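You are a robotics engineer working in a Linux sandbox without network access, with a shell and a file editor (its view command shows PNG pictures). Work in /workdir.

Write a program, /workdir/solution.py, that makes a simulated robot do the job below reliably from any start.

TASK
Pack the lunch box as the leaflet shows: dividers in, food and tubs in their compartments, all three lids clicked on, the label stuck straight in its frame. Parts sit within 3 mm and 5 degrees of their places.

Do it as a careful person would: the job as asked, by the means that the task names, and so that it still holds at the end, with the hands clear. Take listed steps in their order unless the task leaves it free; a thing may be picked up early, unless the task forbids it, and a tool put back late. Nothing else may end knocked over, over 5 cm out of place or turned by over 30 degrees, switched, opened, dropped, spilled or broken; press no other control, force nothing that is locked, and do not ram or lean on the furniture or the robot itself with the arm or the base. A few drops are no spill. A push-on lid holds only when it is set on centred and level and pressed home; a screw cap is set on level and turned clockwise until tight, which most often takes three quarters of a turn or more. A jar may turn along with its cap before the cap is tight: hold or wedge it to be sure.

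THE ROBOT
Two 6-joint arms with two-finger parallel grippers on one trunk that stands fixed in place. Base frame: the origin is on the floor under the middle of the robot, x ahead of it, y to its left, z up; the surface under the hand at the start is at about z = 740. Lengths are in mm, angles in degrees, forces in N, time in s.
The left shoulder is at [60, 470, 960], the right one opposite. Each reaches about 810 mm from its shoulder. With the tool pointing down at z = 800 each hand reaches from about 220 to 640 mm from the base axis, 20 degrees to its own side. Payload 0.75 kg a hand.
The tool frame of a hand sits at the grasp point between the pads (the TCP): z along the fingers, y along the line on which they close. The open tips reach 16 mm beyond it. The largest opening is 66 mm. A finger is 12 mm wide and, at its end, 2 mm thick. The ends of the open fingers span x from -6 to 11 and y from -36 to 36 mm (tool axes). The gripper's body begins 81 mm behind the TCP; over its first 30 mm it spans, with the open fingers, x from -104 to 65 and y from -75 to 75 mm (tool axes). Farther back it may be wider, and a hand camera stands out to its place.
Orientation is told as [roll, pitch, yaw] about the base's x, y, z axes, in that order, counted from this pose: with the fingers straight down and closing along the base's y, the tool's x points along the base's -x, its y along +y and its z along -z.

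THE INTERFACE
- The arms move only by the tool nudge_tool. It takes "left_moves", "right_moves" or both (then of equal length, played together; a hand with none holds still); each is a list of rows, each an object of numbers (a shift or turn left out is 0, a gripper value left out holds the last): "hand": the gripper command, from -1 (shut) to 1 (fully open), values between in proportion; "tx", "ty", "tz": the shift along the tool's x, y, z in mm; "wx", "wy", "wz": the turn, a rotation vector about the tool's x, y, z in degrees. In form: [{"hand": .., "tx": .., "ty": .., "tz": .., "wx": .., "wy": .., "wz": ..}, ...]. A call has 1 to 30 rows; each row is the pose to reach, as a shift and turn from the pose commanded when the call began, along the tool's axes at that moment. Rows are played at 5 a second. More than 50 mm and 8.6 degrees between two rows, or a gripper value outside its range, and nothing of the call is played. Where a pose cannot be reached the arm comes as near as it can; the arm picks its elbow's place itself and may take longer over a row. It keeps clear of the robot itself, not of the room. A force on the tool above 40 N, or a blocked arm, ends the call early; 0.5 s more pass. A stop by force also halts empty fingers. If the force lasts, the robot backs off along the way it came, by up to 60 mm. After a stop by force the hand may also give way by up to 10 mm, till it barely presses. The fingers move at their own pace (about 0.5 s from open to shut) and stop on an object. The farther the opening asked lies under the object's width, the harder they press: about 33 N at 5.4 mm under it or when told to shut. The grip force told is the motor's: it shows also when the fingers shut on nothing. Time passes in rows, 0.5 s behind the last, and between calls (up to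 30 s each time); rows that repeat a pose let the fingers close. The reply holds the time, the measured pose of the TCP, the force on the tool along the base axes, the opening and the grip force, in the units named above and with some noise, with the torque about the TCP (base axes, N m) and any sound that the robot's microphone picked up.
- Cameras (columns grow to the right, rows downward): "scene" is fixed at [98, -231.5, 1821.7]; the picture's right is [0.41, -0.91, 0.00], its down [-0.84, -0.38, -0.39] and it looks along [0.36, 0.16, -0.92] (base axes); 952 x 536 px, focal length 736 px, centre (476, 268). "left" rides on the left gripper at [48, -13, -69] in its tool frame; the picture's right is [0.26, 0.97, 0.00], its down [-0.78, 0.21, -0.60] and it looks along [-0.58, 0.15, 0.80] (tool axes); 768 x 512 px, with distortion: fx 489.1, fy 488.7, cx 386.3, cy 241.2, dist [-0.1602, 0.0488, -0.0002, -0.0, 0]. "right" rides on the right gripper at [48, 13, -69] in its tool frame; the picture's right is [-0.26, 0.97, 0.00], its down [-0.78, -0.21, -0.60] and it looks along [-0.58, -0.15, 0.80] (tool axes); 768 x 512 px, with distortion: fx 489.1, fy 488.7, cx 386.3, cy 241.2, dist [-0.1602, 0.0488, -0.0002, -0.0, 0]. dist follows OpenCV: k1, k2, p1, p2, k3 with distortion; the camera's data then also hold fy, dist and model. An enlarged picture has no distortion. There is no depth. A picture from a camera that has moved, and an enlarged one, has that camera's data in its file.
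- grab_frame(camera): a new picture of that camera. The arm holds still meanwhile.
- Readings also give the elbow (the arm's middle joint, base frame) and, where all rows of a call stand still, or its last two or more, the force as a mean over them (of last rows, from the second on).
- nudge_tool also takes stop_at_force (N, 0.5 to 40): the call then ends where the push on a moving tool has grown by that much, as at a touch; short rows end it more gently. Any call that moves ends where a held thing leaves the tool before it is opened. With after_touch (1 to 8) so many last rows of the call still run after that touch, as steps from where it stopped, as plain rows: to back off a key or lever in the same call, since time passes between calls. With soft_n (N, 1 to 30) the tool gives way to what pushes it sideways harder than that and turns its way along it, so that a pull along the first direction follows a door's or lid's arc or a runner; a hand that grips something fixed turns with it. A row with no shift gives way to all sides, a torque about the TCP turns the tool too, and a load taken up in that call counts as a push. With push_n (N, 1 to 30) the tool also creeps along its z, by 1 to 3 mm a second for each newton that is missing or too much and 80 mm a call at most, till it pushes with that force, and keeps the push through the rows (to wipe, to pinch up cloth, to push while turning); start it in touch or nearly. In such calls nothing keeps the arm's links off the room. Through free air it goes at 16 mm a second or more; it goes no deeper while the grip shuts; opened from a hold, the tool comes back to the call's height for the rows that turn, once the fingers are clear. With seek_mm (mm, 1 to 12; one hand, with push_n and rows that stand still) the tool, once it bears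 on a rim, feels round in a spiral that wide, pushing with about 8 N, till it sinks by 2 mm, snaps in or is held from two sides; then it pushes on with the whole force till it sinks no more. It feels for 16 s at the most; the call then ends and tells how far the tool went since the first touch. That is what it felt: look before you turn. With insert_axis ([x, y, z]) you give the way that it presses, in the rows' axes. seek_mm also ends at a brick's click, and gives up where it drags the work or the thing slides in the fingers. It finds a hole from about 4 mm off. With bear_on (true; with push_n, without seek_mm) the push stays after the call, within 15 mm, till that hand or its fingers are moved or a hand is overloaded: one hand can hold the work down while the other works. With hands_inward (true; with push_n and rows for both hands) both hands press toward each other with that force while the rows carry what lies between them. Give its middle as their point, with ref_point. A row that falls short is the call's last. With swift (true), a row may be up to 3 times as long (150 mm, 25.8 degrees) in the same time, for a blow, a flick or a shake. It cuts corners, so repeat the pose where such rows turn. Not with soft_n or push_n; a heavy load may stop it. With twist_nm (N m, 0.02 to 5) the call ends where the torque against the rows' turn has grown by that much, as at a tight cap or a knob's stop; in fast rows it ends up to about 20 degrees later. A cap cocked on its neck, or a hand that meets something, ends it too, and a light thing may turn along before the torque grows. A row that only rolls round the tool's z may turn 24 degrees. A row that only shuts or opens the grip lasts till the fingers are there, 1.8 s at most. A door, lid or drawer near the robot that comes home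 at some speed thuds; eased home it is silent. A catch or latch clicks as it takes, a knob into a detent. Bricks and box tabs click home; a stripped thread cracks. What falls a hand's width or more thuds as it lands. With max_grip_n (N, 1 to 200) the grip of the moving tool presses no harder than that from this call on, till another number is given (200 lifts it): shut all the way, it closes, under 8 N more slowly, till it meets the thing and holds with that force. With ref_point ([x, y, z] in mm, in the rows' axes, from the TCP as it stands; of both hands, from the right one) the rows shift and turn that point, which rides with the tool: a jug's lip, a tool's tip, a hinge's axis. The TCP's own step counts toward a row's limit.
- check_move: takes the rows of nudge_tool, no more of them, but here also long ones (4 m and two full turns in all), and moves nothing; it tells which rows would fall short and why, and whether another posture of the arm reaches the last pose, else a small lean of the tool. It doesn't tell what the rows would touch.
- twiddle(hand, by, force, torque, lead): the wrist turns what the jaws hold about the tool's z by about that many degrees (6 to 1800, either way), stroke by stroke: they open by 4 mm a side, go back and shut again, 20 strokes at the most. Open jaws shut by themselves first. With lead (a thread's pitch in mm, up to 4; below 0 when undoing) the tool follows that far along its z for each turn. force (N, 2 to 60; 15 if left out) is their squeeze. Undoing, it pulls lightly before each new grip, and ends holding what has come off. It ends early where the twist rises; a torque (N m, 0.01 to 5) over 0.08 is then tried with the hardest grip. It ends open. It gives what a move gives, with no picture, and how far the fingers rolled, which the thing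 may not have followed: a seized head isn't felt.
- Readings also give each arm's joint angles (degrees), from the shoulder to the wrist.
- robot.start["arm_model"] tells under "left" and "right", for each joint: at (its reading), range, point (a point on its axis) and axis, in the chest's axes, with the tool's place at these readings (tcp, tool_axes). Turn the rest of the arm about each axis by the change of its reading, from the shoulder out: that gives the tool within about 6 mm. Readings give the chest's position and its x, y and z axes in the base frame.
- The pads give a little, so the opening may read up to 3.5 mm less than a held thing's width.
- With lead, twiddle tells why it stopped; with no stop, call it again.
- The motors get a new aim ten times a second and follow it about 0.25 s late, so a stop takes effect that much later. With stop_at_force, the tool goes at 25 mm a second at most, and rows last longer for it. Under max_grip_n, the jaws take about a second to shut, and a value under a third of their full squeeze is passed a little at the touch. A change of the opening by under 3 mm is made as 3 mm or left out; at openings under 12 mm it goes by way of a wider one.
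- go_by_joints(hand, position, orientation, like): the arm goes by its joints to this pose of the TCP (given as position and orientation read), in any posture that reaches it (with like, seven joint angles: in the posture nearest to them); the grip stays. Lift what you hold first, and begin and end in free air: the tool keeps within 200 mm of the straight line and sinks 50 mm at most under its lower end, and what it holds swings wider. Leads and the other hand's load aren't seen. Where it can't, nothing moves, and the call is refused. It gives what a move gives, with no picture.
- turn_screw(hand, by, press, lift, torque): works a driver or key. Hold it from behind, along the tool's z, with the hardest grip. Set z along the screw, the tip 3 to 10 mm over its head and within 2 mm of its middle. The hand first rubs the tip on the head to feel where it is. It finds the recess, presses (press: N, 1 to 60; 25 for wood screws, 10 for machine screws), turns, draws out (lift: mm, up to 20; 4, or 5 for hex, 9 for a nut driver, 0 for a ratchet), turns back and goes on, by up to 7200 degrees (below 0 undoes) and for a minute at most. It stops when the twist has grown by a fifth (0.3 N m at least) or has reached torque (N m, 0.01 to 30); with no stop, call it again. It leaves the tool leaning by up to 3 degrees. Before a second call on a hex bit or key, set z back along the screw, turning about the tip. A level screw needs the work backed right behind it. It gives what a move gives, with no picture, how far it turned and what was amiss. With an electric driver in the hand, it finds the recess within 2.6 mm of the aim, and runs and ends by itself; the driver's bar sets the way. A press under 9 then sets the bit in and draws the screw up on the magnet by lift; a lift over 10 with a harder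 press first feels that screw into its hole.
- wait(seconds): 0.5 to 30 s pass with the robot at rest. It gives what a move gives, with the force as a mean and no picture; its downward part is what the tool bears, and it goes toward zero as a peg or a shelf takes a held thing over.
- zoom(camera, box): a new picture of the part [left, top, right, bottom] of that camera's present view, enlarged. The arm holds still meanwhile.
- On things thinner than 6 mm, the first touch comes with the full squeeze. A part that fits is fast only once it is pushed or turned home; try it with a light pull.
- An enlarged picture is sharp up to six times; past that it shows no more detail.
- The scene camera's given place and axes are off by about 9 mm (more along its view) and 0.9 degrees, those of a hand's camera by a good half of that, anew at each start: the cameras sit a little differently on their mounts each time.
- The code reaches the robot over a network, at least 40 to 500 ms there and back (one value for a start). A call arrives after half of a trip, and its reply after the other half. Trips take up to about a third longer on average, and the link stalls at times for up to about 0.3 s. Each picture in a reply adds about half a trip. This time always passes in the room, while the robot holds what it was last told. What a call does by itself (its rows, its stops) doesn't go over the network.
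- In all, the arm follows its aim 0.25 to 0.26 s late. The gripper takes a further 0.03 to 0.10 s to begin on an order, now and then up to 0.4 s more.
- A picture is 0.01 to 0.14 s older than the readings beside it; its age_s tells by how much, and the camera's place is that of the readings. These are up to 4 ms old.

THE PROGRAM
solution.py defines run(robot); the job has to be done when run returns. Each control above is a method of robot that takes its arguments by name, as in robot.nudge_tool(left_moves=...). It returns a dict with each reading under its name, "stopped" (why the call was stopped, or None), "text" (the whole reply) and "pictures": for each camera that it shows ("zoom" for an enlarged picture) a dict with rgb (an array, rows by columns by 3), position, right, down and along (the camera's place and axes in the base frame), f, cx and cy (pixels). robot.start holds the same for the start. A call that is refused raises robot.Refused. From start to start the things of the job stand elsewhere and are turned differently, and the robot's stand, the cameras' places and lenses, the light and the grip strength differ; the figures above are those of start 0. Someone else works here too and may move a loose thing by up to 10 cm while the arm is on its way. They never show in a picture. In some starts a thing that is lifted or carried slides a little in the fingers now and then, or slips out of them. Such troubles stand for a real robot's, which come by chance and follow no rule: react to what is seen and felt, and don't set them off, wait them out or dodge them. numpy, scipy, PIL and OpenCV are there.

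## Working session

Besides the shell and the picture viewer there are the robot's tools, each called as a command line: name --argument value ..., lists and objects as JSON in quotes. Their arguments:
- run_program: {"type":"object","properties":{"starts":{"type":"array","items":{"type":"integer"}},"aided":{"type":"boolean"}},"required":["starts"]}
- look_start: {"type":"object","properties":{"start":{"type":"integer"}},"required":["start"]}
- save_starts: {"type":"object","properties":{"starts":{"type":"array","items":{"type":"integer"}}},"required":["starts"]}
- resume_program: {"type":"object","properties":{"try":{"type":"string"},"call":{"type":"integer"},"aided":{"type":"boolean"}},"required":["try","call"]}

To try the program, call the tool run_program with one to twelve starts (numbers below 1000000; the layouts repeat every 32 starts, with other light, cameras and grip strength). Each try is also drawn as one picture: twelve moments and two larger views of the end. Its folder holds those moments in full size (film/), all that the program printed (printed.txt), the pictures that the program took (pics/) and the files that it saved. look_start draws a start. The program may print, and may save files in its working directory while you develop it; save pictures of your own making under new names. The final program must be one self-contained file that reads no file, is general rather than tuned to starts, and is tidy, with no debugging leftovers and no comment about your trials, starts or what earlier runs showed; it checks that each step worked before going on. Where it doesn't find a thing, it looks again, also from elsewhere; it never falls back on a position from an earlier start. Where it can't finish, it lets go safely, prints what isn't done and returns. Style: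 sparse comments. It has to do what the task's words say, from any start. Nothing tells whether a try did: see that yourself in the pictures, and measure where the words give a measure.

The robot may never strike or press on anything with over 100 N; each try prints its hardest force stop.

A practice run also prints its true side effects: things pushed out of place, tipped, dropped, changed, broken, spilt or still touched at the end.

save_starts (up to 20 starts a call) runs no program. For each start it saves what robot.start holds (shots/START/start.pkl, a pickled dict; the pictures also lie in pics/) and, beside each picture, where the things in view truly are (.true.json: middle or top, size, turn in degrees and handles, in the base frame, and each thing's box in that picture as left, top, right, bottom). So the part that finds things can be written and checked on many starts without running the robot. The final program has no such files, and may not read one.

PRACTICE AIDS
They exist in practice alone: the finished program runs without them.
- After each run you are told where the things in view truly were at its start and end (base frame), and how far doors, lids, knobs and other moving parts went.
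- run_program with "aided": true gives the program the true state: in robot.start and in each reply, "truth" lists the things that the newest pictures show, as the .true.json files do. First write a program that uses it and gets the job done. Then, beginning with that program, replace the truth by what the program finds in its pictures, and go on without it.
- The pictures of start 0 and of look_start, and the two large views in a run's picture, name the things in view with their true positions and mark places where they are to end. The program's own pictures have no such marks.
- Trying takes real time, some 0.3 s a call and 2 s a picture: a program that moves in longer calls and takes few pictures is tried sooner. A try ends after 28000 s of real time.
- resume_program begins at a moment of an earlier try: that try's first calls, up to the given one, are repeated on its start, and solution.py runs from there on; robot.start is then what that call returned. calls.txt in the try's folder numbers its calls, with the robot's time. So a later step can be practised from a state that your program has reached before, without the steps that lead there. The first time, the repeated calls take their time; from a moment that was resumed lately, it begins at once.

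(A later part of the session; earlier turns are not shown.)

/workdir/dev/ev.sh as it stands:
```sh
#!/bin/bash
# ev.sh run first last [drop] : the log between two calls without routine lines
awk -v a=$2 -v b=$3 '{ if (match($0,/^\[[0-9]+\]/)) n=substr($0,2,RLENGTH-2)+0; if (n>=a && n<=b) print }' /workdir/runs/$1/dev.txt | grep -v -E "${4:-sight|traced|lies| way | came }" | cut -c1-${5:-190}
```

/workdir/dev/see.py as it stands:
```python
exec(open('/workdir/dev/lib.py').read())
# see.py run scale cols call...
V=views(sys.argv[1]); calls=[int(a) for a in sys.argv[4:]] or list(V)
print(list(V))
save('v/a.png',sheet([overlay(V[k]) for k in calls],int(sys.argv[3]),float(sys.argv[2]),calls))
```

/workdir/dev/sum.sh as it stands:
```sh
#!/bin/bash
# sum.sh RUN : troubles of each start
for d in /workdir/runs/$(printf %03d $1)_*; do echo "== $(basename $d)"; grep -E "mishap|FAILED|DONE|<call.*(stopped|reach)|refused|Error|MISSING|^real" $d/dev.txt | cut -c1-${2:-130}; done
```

run_program --starts '[328,329,330,331,332,333,334,335,336,337,338,339]' --aided true

```text
start 328: the program ran to its end; ended at 397 s after 218 calls; force stops 0; side effects: none; picture: runs/090_start328/film.png
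truly, at the start (base frame, mm): cream lunch box middle [366.0, -174.0, 765.0], turned -8.0 degrees; long divider middle [602.0, -125.0, 766.0], turned -90.0 degrees; short divider middle [532.0, -125.0, 766.0], turned -90.0 degrees; short divider middle [567.0, -125.0, 766.0], turned -90.0 degrees; small croquette middle [350.0, 251.0, 759.0], turned -89.0 degrees; glazed rib middle [351.0, 151.0, 758.0], turned -89.0 degrees; rice roll slice middle [352.0, 56.0, 755.0], turned -89.0 degrees; rice roll slice middle [276.0, 55.0, 755.0], turned -89.0 degrees; chicken bite middle [272.0, 254.0, 758.0], turned -89.0 degrees; chicken bite middle [272.0, 187.0, 758.0], turned -89.0 degrees; chicken bite middle [273.0, 120.0, 758.0], turned -89.0 degrees; radish tub middle [476.0, 39.0, 755.0], turned 63.0 degrees; sauce tub middle [579.0, 38.0, 755.0], turned 1.0 degrees; lunch box label middle [486.0, -458.0, 815.0], turned -79.0 degrees; round tub lid middle [733.0, 214.0, 745.0], turned -175.0 degrees; round tub lid middle [599.0, 274.0, 745.0], turned 104.0 degrees
truly, at the end (base frame, mm): cream lunch box middle [363.0, -138.0, 765.0], turned -16.0 degrees; long divider middle [362.0, -138.0, 764.0], turned -16.0 degrees; short divider middle [529.0, -125.0, 766.0], turned -90.0 degrees; short divider middle [361.0, -83.0, 789.0], turned -105.0 degrees; small croquette middle [350.0, 251.0, 759.0], turned -89.0 degrees; glazed rib middle [351.0, 151.0, 758.0], turned -89.0 degrees; rice roll slice middle [352.0, 56.0, 755.0], turned -89.0 degrees; rice roll slice middle [276.0, 55.0, 755.0], turned -89.0 degrees; chicken bite middle [272.0, 254.0, 758.0], turned -89.0 degrees; chicken bite middle [272.0, 187.0, 758.0], turned -89.0 degrees; chicken bite middle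 [273.0, 120.0, 758.0], turned -89.0 degrees; radish tub middle [476.0, 39.0, 755.0], turned 63.0 degrees; sauce tub middle [579.0, 38.0, 755.0], turned 1.0 degrees; lunch box label middle [486.0, -458.0, 815.0], turned -79.0 degrees; round tub lid middle [733.0, 214.0, 745.0], turned -175.0 degrees; round tub lid middle [599.0, 274.0, 745.0], turned 104.0 degrees

start 329: the program ran to its end; ended at 2255 s after 923 calls; force stops 0; side effects: none; picture: runs/090_start329/film.png
truly, at the start (base frame, mm): cream lunch box middle [376.0, -109.0, 765.0], turned 82.0 degrees; long divider middle [612.0, -193.0, 766.0], turned -82.0 degrees; short divider middle [543.0, -202.0, 766.0], turned -82.0 degrees; short divider middle [577.0, -198.0, 766.0], turned -82.0 degrees; small croquette middle [389.0, 312.0, 759.0], turned -98.0 degrees; glazed rib middle [376.0, 213.0, 758.0], turned -98.0 degrees; rice roll slice middle [363.0, 119.0, 755.0], turned -98.0 degrees; rice roll slice middle [288.0, 129.0, 755.0], turned -98.0 degrees; chicken bite middle [312.0, 327.0, 758.0], turned -98.0 degrees; chicken bite middle [303.0, 261.0, 758.0], turned -98.0 degrees; chicken bite middle [294.0, 194.0, 758.0], turned -98.0 degrees; radish tub middle [542.0, 82.0, 755.0], turned 137.0 degrees; sauce tub middle [555.0, 186.0, 755.0], turned -140.0 degrees; lunch box label middle [554.0, -478.0, 815.0], turned -62.0 degrees; round tub lid middle [567.0, 301.0, 745.0], turned -81.0 degrees; round tub lid middle [658.0, 197.0, 745.0], turned 54.0 degrees
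truly, at the end (base frame, mm): cream lunch box middle [375.0, -99.0, 765.0], turned 81.0 degrees; long divider middle [375.0, -99.0, 764.0], turned -99.0 degrees; short divider middle [368.0, -139.0, 764.0], turned -9.0 degrees; short divider middle [381.0, -59.0, 764.0], turned -9.0 degrees; small croquette middle [430.0, -26.0, 759.0], turned -99.0 degrees; glazed rib middle [418.0, -107.0, 758.0], turned -98.0 degrees; rice roll slice middle [324.0, -8.0, 755.0], turned -108.0 degrees; rice roll slice middle [364.0, -16.0, 755.0], turned -91.0 degrees; chicken bite middle [387.0, -183.0, 758.0], turned -136.0 degrees; chicken bite middle [420.0, -208.0, 758.0], turned -27.0 degrees; chicken bite middle [427.0, -167.0, 758.0], turned -15.0 degrees; radish tub middle [333.0, -92.0, 759.0], turned 12.0 degrees; sauce tub middle [320.0, -173.0, 759.0], turned 153.0 degrees; lunch box label middle [554.0, -478.0, 815.0], turned -62.0 degrees; round tub lid middle [320.0, -173.0, 773.0], turned -125.0 degrees; round tub lid middle [333.0, -92.0, 773.0], turned 16.0 degrees

start 330: the program ran to its end; ended at 1724 s after 904 calls; force stops 1, the hardest at 45 N; side effects: none; picture: runs/090_start330/film.png
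truly, at the start (base frame, mm): cream lunch box middle [297.0, -54.0, 765.0], turned -83.0 degrees; long divider middle [521.0, -130.0, 766.0], turned -97.0 degrees; short divider middle [452.0, -121.0, 766.0], turned -97.0 degrees; short divider middle [487.0, -125.0, 766.0], turned -97.0 degrees; small croquette middle [313.0, 365.0, 759.0], turned -88.0 degrees; glazed rib middle [316.0, 265.0, 758.0], turned -88.0 degrees; rice roll slice middle [318.0, 170.0, 755.0], turned -88.0 degrees; rice roll slice middle [242.0, 168.0, 755.0], turned -88.0 degrees; chicken bite middle [235.0, 368.0, 758.0], turned -88.0 degrees; chicken bite middle [237.0, 301.0, 758.0], turned -88.0 degrees; chicken bite middle [238.0, 234.0, 758.0], turned -88.0 degrees; radish tub middle [427.0, 193.0, 755.0], turned 32.0 degrees; sauce tub middle [471.0, 50.0, 755.0], turned 55.0 degrees; lunch box label middle [473.0, -381.0, 815.0], turned -68.0 degrees; round tub lid middle [558.0, 363.0, 745.0], turned 56.0 degrees; round tub lid middle [612.0, 258.0, 745.0], turned 60.0 degrees
truly, at the end (base frame, mm): cream lunch box middle [302.0, -56.0, 765.0], turned -82.0 degrees; long divider middle [302.0, -56.0, 764.0], turned -82.0 degrees; short divider middle [307.0, -96.0, 764.0], turned -173.0 degrees; short divider middle [296.0, -16.0, 764.0], turned -172.0 degrees; small croquette middle [334.0, 29.0, 759.0], turned -82.0 degrees; glazed rib middle [345.0, -52.0, 758.0], turned -82.0 degrees; rice roll slice middle [229.0, 16.0, 755.0], turned -127.0 degrees; rice roll slice middle [268.0, 22.0, 755.0], turned -94.0 degrees; chicken bite middle [338.0, -133.0, 758.0], turned 143.0 degrees; chicken bite middle [371.0, -109.0, 758.0], turned -108.0 degrees; chicken bite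 middle [375.0, -148.0, 758.0], turned -110.0 degrees; radish tub middle [260.0, -62.0, 759.0], turned -7.0 degrees; sauce tub middle [270.0, -143.0, 759.0], turned 46.0 degrees; lunch box label middle [302.0, -57.0, 793.0], turned -83.0 degrees; round tub lid middle [270.0, -143.0, 773.0], turned -89.0 degrees; round tub lid middle [260.0, -62.0, 773.0], turned 8.0 degrees

start 331: the program ran to its end; ended at 1344 s after 745 calls; force stops 0; side effects: none; picture: runs/090_start331/film.png
truly, at the start (base frame, mm): cream lunch box middle [419.0, -227.0, 765.0], turned 104.0 degrees; long divider middle [663.0, -173.0, 766.0], turned -85.0 degrees; short divider middle [594.0, -179.0, 766.0], turned -85.0 degrees; short divider middle [628.0, -176.0, 766.0], turned -85.0 degrees; small croquette middle [399.0, 226.0, 759.0], turned -89.0 degrees; glazed rib middle [401.0, 126.0, 758.0], turned -89.0 degrees; rice roll slice middle [402.0, 31.0, 755.0], turned -89.0 degrees; rice roll slice middle [326.0, 30.0, 755.0], turned -89.0 degrees; chicken bite middle [322.0, 229.0, 758.0], turned -89.0 degrees; chicken bite middle [322.0, 163.0, 758.0], turned -89.0 degrees; chicken bite middle [323.0, 96.0, 758.0], turned -89.0 degrees; radish tub middle [560.0, 103.0, 755.0], turned -74.0 degrees; sauce tub middle [526.0, -30.0, 755.0], turned 1.0 degrees; lunch box label middle [609.0, -417.0, 815.0], turned -89.0 degrees; round tub lid middle [654.0, 103.0, 745.0], turned -85.0 degrees; round tub lid middle [608.0, 235.0, 745.0], turned -36.0 degrees
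truly, at the end (base frame, mm): cream lunch box middle [409.0, -225.0, 765.0], turned 104.0 degrees; long divider middle [409.0, -225.0, 764.0], turned -76.0 degrees; short divider middle [399.0, -186.0, 764.0], turned 14.0 degrees; short divider middle [419.0, -264.0, 764.0], turned 14.0 degrees; small croquette middle [431.0, -136.0, 759.0], turned -76.0 degrees; glazed rib middle [451.0, -212.0, 758.0], turned -75.0 degrees; rice roll slice middle [366.0, -152.0, 755.0], turned -106.0 degrees; rice roll slice middle [327.0, -162.0, 755.0], turned -103.0 degrees; chicken bite middle [493.0, -306.0, 758.0], turned -151.0 degrees; chicken bite middle [454.0, -297.0, 758.0], turned -124.0 degrees; chicken bite middle [481.0, -269.0, 758.0], turned -119.0 degrees; radish tub middle [366.0, -237.0, 759.0], turned -135.0 degrees; sauce tub middle [387.0, -314.0, 759.0], turned -15.0 degrees; lunch box label middle [409.0, -226.0, 793.0], turned -75.0 degrees; round tub lid middle [366.0, -237.0, 773.0], turned -130.0 degrees; round tub lid middle [387.0, -314.0, 773.0], turned -111.0 degrees

start 332: the program ran to its end; ended at 1338 s after 751 calls; force stops 1, the hardest at 43 N; side effects: none; picture: runs/090_start332/film.png
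truly, at the start (base frame, mm): cream lunch box middle [342.0, -215.0, 765.0], turned -88.0 degrees; long divider middle [560.0, -216.0, 766.0], turned -87.0 degrees; short divider middle [490.0, -219.0, 766.0], turned -87.0 degrees; short divider middle [525.0, -218.0, 766.0], turned -87.0 degrees; small croquette middle [323.0, 202.0, 759.0], turned -94.0 degrees; glazed rib middle [316.0, 102.0, 758.0], turned -94.0 degrees; rice roll slice middle [308.0, 7.0, 755.0], turned -94.0 degrees; rice roll slice middle [233.0, 13.0, 755.0], turned -94.0 degrees; chicken bite middle [246.0, 212.0, 758.0], turned -94.0 degrees; chicken bite middle [241.0, 145.0, 758.0], turned -94.0 degrees; chicken bite middle [236.0, 79.0, 758.0], turned -94.0 degrees; radish tub middle [448.0, -43.0, 755.0], turned -2.0 degrees; sauce tub middle [530.0, -6.0, 755.0], turned 124.0 degrees; lunch box label middle [450.0, -484.0, 815.0], turned -121.0 degrees; round tub lid middle [551.0, 160.0, 745.0], turned -109.0 degrees; round tub lid middle [455.0, 97.0, 745.0], turned 156.0 degrees
truly, at the end (base frame, mm): cream lunch box middle [354.0, -209.0, 765.0], turned -89.0 degrees; long divider middle [355.0, -208.0, 764.0], turned -89.0 degrees; short divider middle [355.0, -249.0, 764.0], turned -179.0 degrees; short divider middle [353.0, -168.0, 764.0], turned -179.0 degrees; small croquette middle [398.0, -128.0, 759.0], turned -89.0 degrees; glazed rib middle [398.0, -208.0, 758.0], turned -88.0 degrees; rice roll slice middle [288.0, -128.0, 755.0], turned -99.0 degrees; rice roll slice middle [330.0, -129.0, 755.0], turned -99.0 degrees; chicken bite middle [417.0, -307.0, 758.0], turned -134.0 degrees; chicken bite middle [380.0, -289.0, 758.0], turned -140.0 degrees;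 chicken bite middle [417.0, -269.0, 758.0], turned 148.0 degrees; radish tub middle [311.0, -209.0, 759.0], turned -1.0 degrees; sauce tub middle [312.0, -291.0, 759.0], turned 109.0 degrees; lunch box label middle [355.0, -209.0, 793.0], turned -89.0 degrees; round tub lid middle [312.0, -291.0, 773.0], turned -167.0 degrees; round tub lid middle [311.0, -209.0, 773.0], turned 127.0 degrees

start 333: the program ran to its end; ended at 1712 s after 927 calls; force stops 0; side effects: none; picture: runs/090_start333/film.png
truly, at the start (base frame, mm): cream lunch box middle [301.0, -120.0, 765.0], turned -101.0 degrees; long divider middle [571.0, -221.0, 766.0], turned -101.0 degrees; short divider middle [502.0, -207.0, 766.0], turned -101.0 degrees; short divider middle [536.0, -214.0, 766.0], turned -101.0 degrees; small croquette middle [306.0, 319.0, 759.0], turned -83.0 degrees; glazed rib middle [318.0, 220.0, 758.0], turned -83.0 degrees; rice roll slice middle [329.0, 125.0, 755.0], turned -83.0 degrees; rice roll slice middle [254.0, 116.0, 755.0], turned -83.0 degrees; chicken bite middle [228.0, 314.0, 758.0], turned -83.0 degrees; chicken bite middle [236.0, 248.0, 758.0], turned -83.0 degrees; chicken bite middle [244.0, 181.0, 758.0], turned -83.0 degrees; radish tub middle [540.0, 58.0, 755.0], turned -78.0 degrees; sauce tub middle [656.0, 165.0, 755.0], turned 135.0 degrees; lunch box label middle [528.0, -416.0, 815.0], turned -112.0 degrees; round tub lid middle [443.0, 372.0, 745.0], turned 81.0 degrees; round tub lid middle [494.0, 222.0, 745.0], turned -2.0 degrees
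truly, at the end (base frame, mm): cream lunch box middle [307.0, -117.0, 765.0], turned -100.0 degrees; long divider middle [307.0, -117.0, 764.0], turned -100.0 degrees; short divider middle [299.0, -157.0, 764.0], turned 169.0 degrees; short divider middle [314.0, -77.0, 764.0], turned -10.0 degrees; small croquette middle [364.0, -45.0, 759.0], turned -100.0 degrees; glazed rib middle [348.0, -125.0, 758.0], turned 80.0 degrees; rice roll slice middle [258.0, -27.0, 755.0], turned -91.0 degrees; rice roll slice middle [298.0, -34.0, 755.0], turned -78.0 degrees; chicken bite middle [349.0, -226.0, 758.0], turned -61.0 degrees; chicken bite middle [316.0, -202.0, 758.0], turned -137.0 degrees; chicken bite middle [356.0, -188.0, 758.0], turned -99.0 degrees; radish tub middle [263.0, -108.0, 759.0], turned -119.0 degrees; sauce tub middle [249.0, -189.0, 759.0], turned -113.0 degrees; lunch box label middle [306.0, -117.0, 793.0], turned -100.0 degrees; round tub lid middle [249.0, -189.0, 773.0], turned 58.0 degrees; round tub lid middle [263.0, -108.0, 773.0], turned -45.0 degrees

start 334: the program ran to its end; ended at 1649 s after 934 calls; force stops 0; side effects: none; picture: runs/090_start334/film.png
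truly, at the start (base frame, mm): cream lunch box middle [418.0, -158.0, 765.0], turned -4.0 degrees; long divider middle [667.0, -200.0, 766.0], turned -89.0 degrees; short divider middle [597.0, -201.0, 766.0], turned -89.0 degrees; short divider middle [632.0, -200.0, 766.0], turned -89.0 degrees; small croquette middle [400.0, 307.0, 759.0], turned -90.0 degrees; glazed rib middle [400.0, 208.0, 758.0], turned -90.0 degrees; rice roll slice middle [399.0, 112.0, 755.0], turned -90.0 degrees; rice roll slice middle [323.0, 113.0, 755.0], turned -90.0 degrees; chicken bite middle [322.0, 312.0, 758.0], turned -90.0 degrees; chicken bite middle [322.0, 245.0, 758.0], turned -90.0 degrees; chicken bite middle [322.0, 178.0, 758.0], turned -90.0 degrees; radish tub middle [530.0, 116.0, 755.0], turned -122.0 degrees; sauce tub middle [526.0, 212.0, 755.0], turned -103.0 degrees; lunch box label middle [606.0, -472.0, 815.0], turned -56.0 degrees; round tub lid middle [477.0, -8.0, 745.0], turned 10.0 degrees; round tub lid middle [696.0, 220.0, 745.0], turned 168.0 degrees
truly, at the end (base frame, mm): cream lunch box middle [335.0, -147.0, 765.0], turned 10.0 degrees; long divider middle [335.0, -147.0, 764.0], turned 10.0 degrees; short divider middle [375.0, -139.0, 764.0], turned -80.0 degrees; short divider middle [295.0, -154.0, 764.0], turned -80.0 degrees; small croquette middle [247.0, -119.0, 759.0], turned 11.0 degrees; glazed rib middle [327.0, -104.0, 758.0], turned 10.0 degrees; rice roll slice middle [266.0, -223.0, 755.0], turned -162.0 degrees; rice roll slice middle [260.0, -184.0, 755.0], turned -71.0 degrees; chicken bite middle [424.0, -68.0, 758.0], turned -141.0 degrees; chicken bite middle [386.0, -74.0, 758.0], turned -141.0 degrees; chicken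 bite middle [409.0, -107.0, 758.0], turned -125.0 degrees; radish tub middle [344.0, -189.0, 759.0], turned -141.0 degrees; sauce tub middle [421.0, -175.0, 759.0], turned -138.0 degrees; lunch box label middle [335.0, -147.0, 793.0], turned 10.0 degrees; round tub lid middle [344.0, -189.0, 773.0], turned 21.0 degrees; round tub lid middle [421.0, -175.0, 773.0], turned 119.0 degrees

start 335: the program ran to its end; ended at 1346 s after 689 calls; force stops 0; side effects: none; picture: runs/090_start335/film.png
truly, at the start (base frame, mm): cream lunch box middle [357.0, -255.0, 765.0], turned -91.0 degrees; long divider middle [606.0, -163.0, 766.0], turned -91.0 degrees; short divider middle [536.0, -162.0, 766.0], turned -91.0 degrees; short divider middle [571.0, -162.0, 766.0], turned -91.0 degrees; small croquette middle [356.0, 163.0, 759.0], turned -94.0 degrees; glazed rib middle [350.0, 63.0, 758.0], turned -94.0 degrees; rice roll slice middle [343.0, -32.0, 755.0], turned -94.0 degrees; rice roll slice middle [268.0, -27.0, 755.0], turned -94.0 degrees; chicken bite middle [279.0, 172.0, 758.0], turned -94.0 degrees; chicken bite middle [274.0, 105.0, 758.0], turned -94.0 degrees; chicken bite middle [270.0, 38.0, 758.0], turned -94.0 degrees; radish tub middle [547.0, 33.0, 755.0], turned 60.0 degrees; sauce tub middle [580.0, 139.0, 755.0], turned 75.0 degrees; lunch box label middle [531.0, -526.0, 815.0], turned -59.0 degrees; round tub lid middle [510.0, 233.0, 745.0], turned -168.0 degrees; round tub lid middle [486.0, 123.0, 745.0], turned 178.0 degrees
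truly, at the end (base frame, mm): cream lunch box middle [360.0, -247.0, 765.0], turned -89.0 degrees; long divider middle [360.0, -247.0, 764.0], turned -89.0 degrees; short divider middle [361.0, -287.0, 764.0], turned -179.0 degrees; short divider middle [359.0, -206.0, 764.0], turned 1.0 degrees; small croquette middle [402.0, -166.0, 759.0], turned -89.0 degrees; glazed rib middle [404.0, -245.0, 758.0], turned -89.0 degrees; rice roll slice middle [334.0, -168.0, 755.0], turned -111.0 degrees; rice roll slice middle [294.0, -167.0, 755.0], turned -108.0 degrees; chicken bite middle [421.0, -308.0, 758.0], turned -121.0 degrees; chicken bite middle [385.0, -328.0, 758.0], turned 177.0 degrees; chicken bite middle [422.0, -346.0, 758.0], turned 148.0 degrees; radish tub middle [316.0, -248.0, 759.0], turned 31.0 degrees; sauce tub middle [318.0, -329.0, 759.0], turned 17.0 degrees; lunch box label middle [360.0, -248.0, 793.0], turned -89.0 degrees; round tub lid middle [316.0, -248.0, 773.0], turned 141.0 degrees; round tub lid middle [318.0, -329.0, 773.0], turned 128.0 degrees

start 336: the program ran to its end; ended at 1487 s after 807 calls; force stops 0; side effects: none; picture: runs/090_start336/film.png
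truly, at the start (base frame, mm): cream lunch box middle [359.0, -168.0, 765.0], turned 175.0 degrees; long divider middle [632.0, -83.0, 766.0], turned -92.0 degrees; short divider middle [562.0, -81.0, 766.0], turned -92.0 degrees; short divider middle [597.0, -82.0, 766.0], turned -92.0 degrees; small croquette middle [340.0, 278.0, 759.0], turned -86.0 degrees; glazed rib middle [347.0, 178.0, 758.0], turned -86.0 degrees; rice roll slice middle [352.0, 83.0, 755.0], turned -86.0 degrees; rice roll slice middle [277.0, 78.0, 755.0], turned -86.0 degrees; chicken bite middle [262.0, 277.0, 758.0], turned -86.0 degrees; chicken bite middle [267.0, 210.0, 758.0], turned -86.0 degrees; chicken bite middle [271.0, 144.0, 758.0], turned -86.0 degrees; radish tub middle [356.0, -21.0, 755.0], turned -17.0 degrees; sauce tub middle [460.0, 301.0, 755.0], turned 90.0 degrees; lunch box label middle [498.0, -437.0, 815.0], turned -95.0 degrees; round tub lid middle [553.0, 89.0, 745.0], turned -64.0 degrees; round tub lid middle [541.0, 199.0, 745.0], turned -107.0 degrees
truly, at the end (base frame, mm): cream lunch box middle [355.0, -163.0, 765.0], turned 176.0 degrees; long divider middle [355.0, -163.0, 764.0], turned -4.0 degrees; short divider middle [396.0, -166.0, 764.0], turned -94.0 degrees; short divider middle [315.0, -160.0, 764.0], turned -94.0 degrees; small croquette middle [278.0, -115.0, 759.0], turned -4.0 degrees; glazed rib middle [358.0, -119.0, 758.0], turned -4.0 degrees; rice roll slice middle [273.0, -182.0, 755.0], turned -103.0 degrees; rice roll slice middle [271.0, -221.0, 755.0], turned -103.0 degrees; chicken bite middle [438.0, -143.0, 758.0], turned -120.0 degrees; chicken bite middle [460.0, -108.0, 758.0], turned -179.0 degrees; chicken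 bite middle [421.0, -107.0, 758.0], turned -90.0 degrees; radish tub middle [353.0, -205.0, 759.0], turned -36.0 degrees; sauce tub middle [433.0, -211.0, 759.0], turned 42.0 degrees; lunch box label middle [355.0, -164.0, 793.0], turned -4.0 degrees; round tub lid middle [353.0, -205.0, 773.0], turned -113.0 degrees; round tub lid middle [433.0, -211.0, 773.0], turned -124.0 degrees

start 337: the program ran to its end; ended at 1604 s after 780 calls; force stops 0; side effects: none; picture: runs/090_start337/film.png
truly, at the start (base frame, mm): cream lunch box middle [382.0, -129.0, 765.0], turned -91.0 degrees; long divider middle [598.0, -148.0, 766.0], turned -81.0 degrees; short divider middle [529.0, -158.0, 766.0], turned -81.0 degrees; short divider middle [563.0, -153.0, 766.0], turned -81.0 degrees; small croquette middle [340.0, 263.0, 759.0], turned -87.0 degrees; glazed rib middle [345.0, 164.0, 758.0], turned -87.0 degrees; rice roll slice middle [350.0, 69.0, 755.0], turned -87.0 degrees; rice roll slice middle [274.0, 65.0, 755.0], turned -87.0 degrees; chicken bite middle [262.0, 264.0, 758.0], turned -87.0 degrees; chicken bite middle [266.0, 197.0, 758.0], turned -87.0 degrees; chicken bite middle [269.0, 130.0, 758.0], turned -87.0 degrees; radish tub middle [529.0, 55.0, 755.0], turned -131.0 degrees; sauce tub middle [459.0, 216.0, 755.0], turned 56.0 degrees; lunch box label middle [506.0, -368.0, 815.0], turned -100.0 degrees; round tub lid middle [621.0, 29.0, 745.0], turned -6.0 degrees; round tub lid middle [694.0, 167.0, 745.0], turned 11.0 degrees
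truly, at the end (base frame, mm): cream lunch box middle [372.0, -125.0, 765.0], turned -91.0 degrees; long divider middle [372.0, -125.0, 764.0], turned -91.0 degrees; short divider middle [371.0, -165.0, 764.0], turned -1.0 degrees; short divider middle [373.0, -85.0, 764.0], turned -1.0 degrees; small croquette middle [418.0, -46.0, 759.0], turned -92.0 degrees; glazed rib middle [415.0, -126.0, 758.0], turned -92.0 degrees; rice roll slice middle [351.0, -44.0, 755.0], turned -117.0 degrees; rice roll slice middle [310.0, -43.0, 755.0], turned -89.0 degrees; chicken bite middle [430.0, -186.0, 758.0], turned -150.0 degrees; chicken bite middle [394.0, -205.0, 758.0], turned -116.0 degrees; chicken bite middle [430.0, -227.0, 758.0], turned -149.0 degrees; radish tub middle [327.0, -125.0, 759.0], turned -163.0 degrees; sauce tub middle [326.0, -205.0, 759.0], turned 38.0 degrees; lunch box label middle [372.0, -126.0, 793.0], turned -91.0 degrees; round tub lid middle [326.0, -205.0, 773.0], turned -111.0 degrees; round tub lid middle [327.0, -125.0, 773.0], turned -95.0 degrees

start 338: the program ran to its end; ended at 1469 s after 795 calls; force stops 0; side effects: none; picture: runs/090_start338/film.png
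truly, at the start (base frame, mm): cream lunch box middle [456.0, -185.0, 765.0], turned -89.0 degrees; long divider middle [674.0, -223.0, 766.0], turned -94.0 degrees; short divider middle [604.0, -218.0, 766.0], turned -94.0 degrees; short divider middle [639.0, -220.0, 766.0], turned -94.0 degrees; small croquette middle [403.0, 230.0, 759.0], turned -91.0 degrees; glazed rib middle [403.0, 130.0, 758.0], turned -91.0 degrees; rice roll slice middle [401.0, 35.0, 755.0], turned -91.0 degrees; rice roll slice middle [325.0, 36.0, 755.0], turned -91.0 degrees; chicken bite middle [325.0, 235.0, 758.0], turned -91.0 degrees; chicken bite middle [325.0, 168.0, 758.0], turned -91.0 degrees; chicken bite middle [324.0, 101.0, 758.0], turned -91.0 degrees; radish tub middle [523.0, -4.0, 755.0], turned 65.0 degrees; sauce tub middle [581.0, 90.0, 755.0], turned 64.0 degrees; lunch box label middle [601.0, -449.0, 815.0], turned -91.0 degrees; round tub lid middle [631.0, -43.0, 745.0], turned -2.0 degrees; round tub lid middle [647.0, 285.0, 745.0], turned -33.0 degrees
truly, at the end (base frame, mm): cream lunch box middle [448.0, -189.0, 765.0], turned -90.0 degrees; long divider middle [448.0, -189.0, 764.0], turned -90.0 degrees; short divider middle [448.0, -229.0, 764.0], turned 0.0 degrees; short divider middle [449.0, -148.0, 764.0], turned 0.0 degrees; small croquette middle [492.0, -107.0, 759.0], turned -90.0 degrees; glazed rib middle [491.0, -189.0, 758.0], turned -90.0 degrees; rice roll slice middle [424.0, -108.0, 755.0], turned -107.0 degrees; rice roll slice middle [385.0, -109.0, 755.0], turned -99.0 degrees; chicken bite middle [509.0, -289.0, 758.0], turned -136.0 degrees; chicken bite middle [472.0, -270.0, 758.0], turned -137.0 degrees; chicken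 bite middle [508.0, -251.0, 758.0], turned -135.0 degrees; radish tub middle [405.0, -189.0, 759.0], turned 63.0 degrees; sauce tub middle [404.0, -271.0, 759.0], turned 4.0 degrees; lunch box label middle [449.0, -190.0, 793.0], turned -90.0 degrees; round tub lid middle [405.0, -189.0, 773.0], turned 42.0 degrees; round tub lid middle [404.0, -271.0, 773.0], turned -63.0 degrees

start 339: the program ran to its end; ended at 1199 s after 705 calls; force stops 0; side effects: none; picture: runs/090_start339/film.png
truly, at the start (base frame, mm): cream lunch box middle [345.0, -4.0, 765.0], turned 90.0 degrees; long divider middle [565.0, 4.0, 766.0], turned -90.0 degrees; short divider middle [495.0, 5.0, 766.0], turned -90.0 degrees; short divider middle [530.0, 4.0, 766.0], turned -90.0 degrees; small croquette middle [315.0, 397.0, 759.0], turned -83.0 degrees; glazed rib middle [327.0, 298.0, 758.0], turned -83.0 degrees; rice roll slice middle [338.0, 203.0, 755.0], turned -83.0 degrees; rice roll slice middle [263.0, 194.0, 755.0], turned -83.0 degrees; chicken bite middle [237.0, 392.0, 758.0], turned -83.0 degrees; chicken bite middle [245.0, 325.0, 758.0], turned -83.0 degrees; chicken bite middle [253.0, 259.0, 758.0], turned -83.0 degrees; radish tub middle [520.0, 464.0, 755.0], turned 89.0 degrees; sauce tub middle [440.0, 284.0, 755.0], turned -99.0 degrees; lunch box label middle [467.0, -235.0, 815.0], turned -75.0 degrees; round tub lid middle [526.0, 184.0, 745.0], turned 85.0 degrees; round tub lid middle [695.0, 311.0, 745.0], turned 130.0 degrees
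truly, at the end (base frame, mm): cream lunch box middle [347.0, -15.0, 765.0], turned 88.0 degrees; long divider middle [348.0, -15.0, 764.0], turned -92.0 degrees; short divider middle [346.0, -55.0, 764.0], turned 178.0 degrees; short divider middle [348.0, 26.0, 764.0], turned -2.0 degrees; small croquette middle [393.0, 65.0, 759.0], turned -92.0 degrees; glazed rib middle [389.0, -15.0, 758.0], turned -92.0 degrees; rice roll slice middle [326.0, 66.0, 755.0], turned -100.0 degrees; rice roll slice middle [286.0, 68.0, 755.0], turned -84.0 degrees; chicken bite middle [407.0, -77.0, 758.0], turned 159.0 degrees; chicken bite middle [406.0, -118.0, 758.0], turned 124.0 degrees; chicken bite middle [369.0, -97.0, 758.0], turned -112.0 degrees; radish tub middle [304.0, -15.0, 759.0], turned 28.0 degrees; sauce tub middle [302.0, -93.0, 759.0], turned -134.0 degrees; lunch box label middle [348.0, -15.0, 793.0], turned -92.0 degrees; round tub lid middle [304.0, -15.0, 773.0], turned 54.0 degrees; round tub lid middle [302.0, -93.0, 773.0], turned 37.0 degrees
```

```bash
cd /workdir; dev/sum.sh 90 120 | grep -v -E "^real|^DONE" | sed -E 's/ +/ /g' | awk '{k=$0; sub(/^\[[0-9]+\] /,"",k); if (k!=p) print; p=k}' | head -70
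```

```text
== 090_start328
[126] mishap the right hand met something on its way down
[142] mishap the short divider doesn't meet the wall
[166] mishap the right hand met something on its way down
[182] mishap the short divider doesn't meet the wall
FAILED the short divider doesn't go into its place
 <call 215 t=390.2> stopped in row 5 (right hand): the force on the tool changed by as much as was asked; the commande
== 090_start329
 <call 193 t=462.3> stopped in row 9 (right hand): the held thing left the tool; the commanded pose is now the measure
[193] mishap the croquette slipped out
[220] mishap the right hand met something on its way down
[753] mishap the big lid isn't where it was
FAILED the big lid isn't in its place
== 090_start330
 <call 674 t=1328.2> stopped in row 3 (right hand): the force on the tool passed its limit at 45 N (the readings are f
== 090_start331
[353] mishap the chicken bite isn't where it was
== 090_start332
[259] mishap the chicken bite isn't where it was
 <call 629 t=1134.8> stopped in row 3 (right hand): the force on the tool passed its limit at 43 N (the readings are f
== 090_start333
[172] mishap the croquette isn't where it was
== 090_start334
[147] mishap the box has moved
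[175] mishap the right hand met something on its way down
[191] mishap the short divider doesn't meet the wall
[481] mishap the rice roll isn't where it was
== 090_start335
== 090_start336
[450] mishap the rice roll isn't where it was
== 090_start337
== 090_start338
== 090_start339
```

```bash
cd /workdir && dev/ev.sh 090_start329 735 775 "lies| way |tub lid|rib|croq|bite|roll|radish|sauce|closed" 170 | sed -E 's/ +/ /g' | head -30; grep -c "isn't where" runs/090_start329/dev.txt; python3 dev/see.py 090_start329 0.6 2 $(grep -B3 -m1 "big lid isn't where" runs/090_start329/dev.txt | grep -o -E "^\[[0-9]+" | tr -d '[' | tail -1) 2>&1 | cut -c1-0
```

```text
[735] came [ 0.41 -1.37 -1.99 -0.14 -0.2 -0.15]
[741] press 0 [-0.3 -0.73 0.31 -0.24 -0.3 0.21] [ 1.2 -0.3 5.4]
[742] press 5 [-0.45 -0.82 0.09 -0.03 -0.07 0.21] [-1. -1. 9.7]
[743] press 10 [-0.35 -0.93 -0.2 -0.1 -0. 0.21] [-0.3 -0.4 16.4]
[744] press 15 [-0.03 -0.63 -0.2 -0.17 -0.09 -0.09] [-0.5 -1.6 19.3]
 <call 745 t=1590.8> None ['heard: snap']
[745] press 20 [ 0.05 -0.74 -1.39 -0.25 0.12 -0.09] [-1.6 -1.5 21.6]
[749] sight box [370.18 -99.54 740. ] -98.6 score 1 fit 1.00 vis 1.00 [([375.0, -99.0, 765.0], 81.0, 0)]
== checkpoint 749 t 1598.4
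[751] traced big lid [ 358.58 -441.85 740. ] -94.4 fit 1.00 vis 1.00 like 1.00 [([554.0, -478.0, 815.0], -62.0, 0)]
[751] big lid right boxed cost 7.9 lean 0 [370.18 -99.54 781.5 ] [-10.24 17.16 131.95 1.99 29.51 -3.53] [ 43.56 26.18 102.7 1.72 49.51 54.76]
[752] came [ 0.78 2.33 1.53 0.19 0.52 -0.32]
[753] traced big lid [ 358.49 -441.1 740. ] -93.5 fit 1.00 vis 0.18 like 1.00 [([554.0, -478.0, 815.0], -62.0, 0)]
[753] mishap the big lid isn't where it was
[755] sight box [370.18 -99.55 740. ] -98.6 score 1 fit 1.00 vis 1.00 [([375.0, -99.0, 765.0], 81.0, 0)]
== checkpoint 755 t 1610.3
[758] traced big lid [ 358.61 -441.63 740. ] -94.4 fit 1.00 vis 1.00 like 1.00 [([554.0, -478.0, 815.0], -62.0, 0)]
[759] traced big lid [ 358.58 -441.85 740. ] -94.4 fit 1.00 vis 1.00 like 1.00 [([554.0, -478.0, 815.0], -62.0, 0)]
[759] big lid right boxed cost 7.9 lean 0 [370.18 -99.55 781.5 ] [-10.24 17.16 131.95 1.99 29.51 -3.53] [ 43.56 26.18 102.7 1.72 49.51 54.75]
[760] came [ 0.81 0.56 1.11 -0.15 0.07 0.29]
[761] traced big lid [ 356.99 -440.92 740. ] -93.6 fit 0.98 vis 0.18 like 1.00 [([554.0, -478.0, 815.0], -62.0, 0)]
[761] mishap the big lid isn't where it was
[763] sight box [370.18 -99.55 740. ] -98.6 score 1 fit 1.00 vis 1.00 [([375.0, -99.0, 765.0], 81.0, 0)]
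== checkpoint 763 t 1640.9
[766] traced big lid [ 358.61 -441.63 740. ] -94.4 fit 1.00 vis 1.00 like 1.00 [([554.0, -478.0, 815.0], -62.0, 0)]
[767] traced big lid [ 358.58 -441.85 740. ] -94.4 fit 1.00 vis 1.00 like 1.00 [([554.0, -478.0, 815.0], -62.0, 0)]
[767] big lid right boxed cost 7.9 lean 0 [370.18 -99.55 781.5 ] [-10.24 17.16 131.95 1.99 29.51 -3.53] [ 43.56 26.18 102.7 1.72 49.51 54.76]
[768] came [ 2.31 -5.32 0.62 -0.13 -0.01 0.09]
[769] traced big lid [ 356.94 -440.96 740. ] -93.7 fit 1.00 vis 0.17 like 1.00 [([554.0, -478.0, 815.0], -62.0, 0)]
[769] mishap the big lid isn't where it was
22cut: invalid decreasing range
Try 'cut --help' for more information.
```

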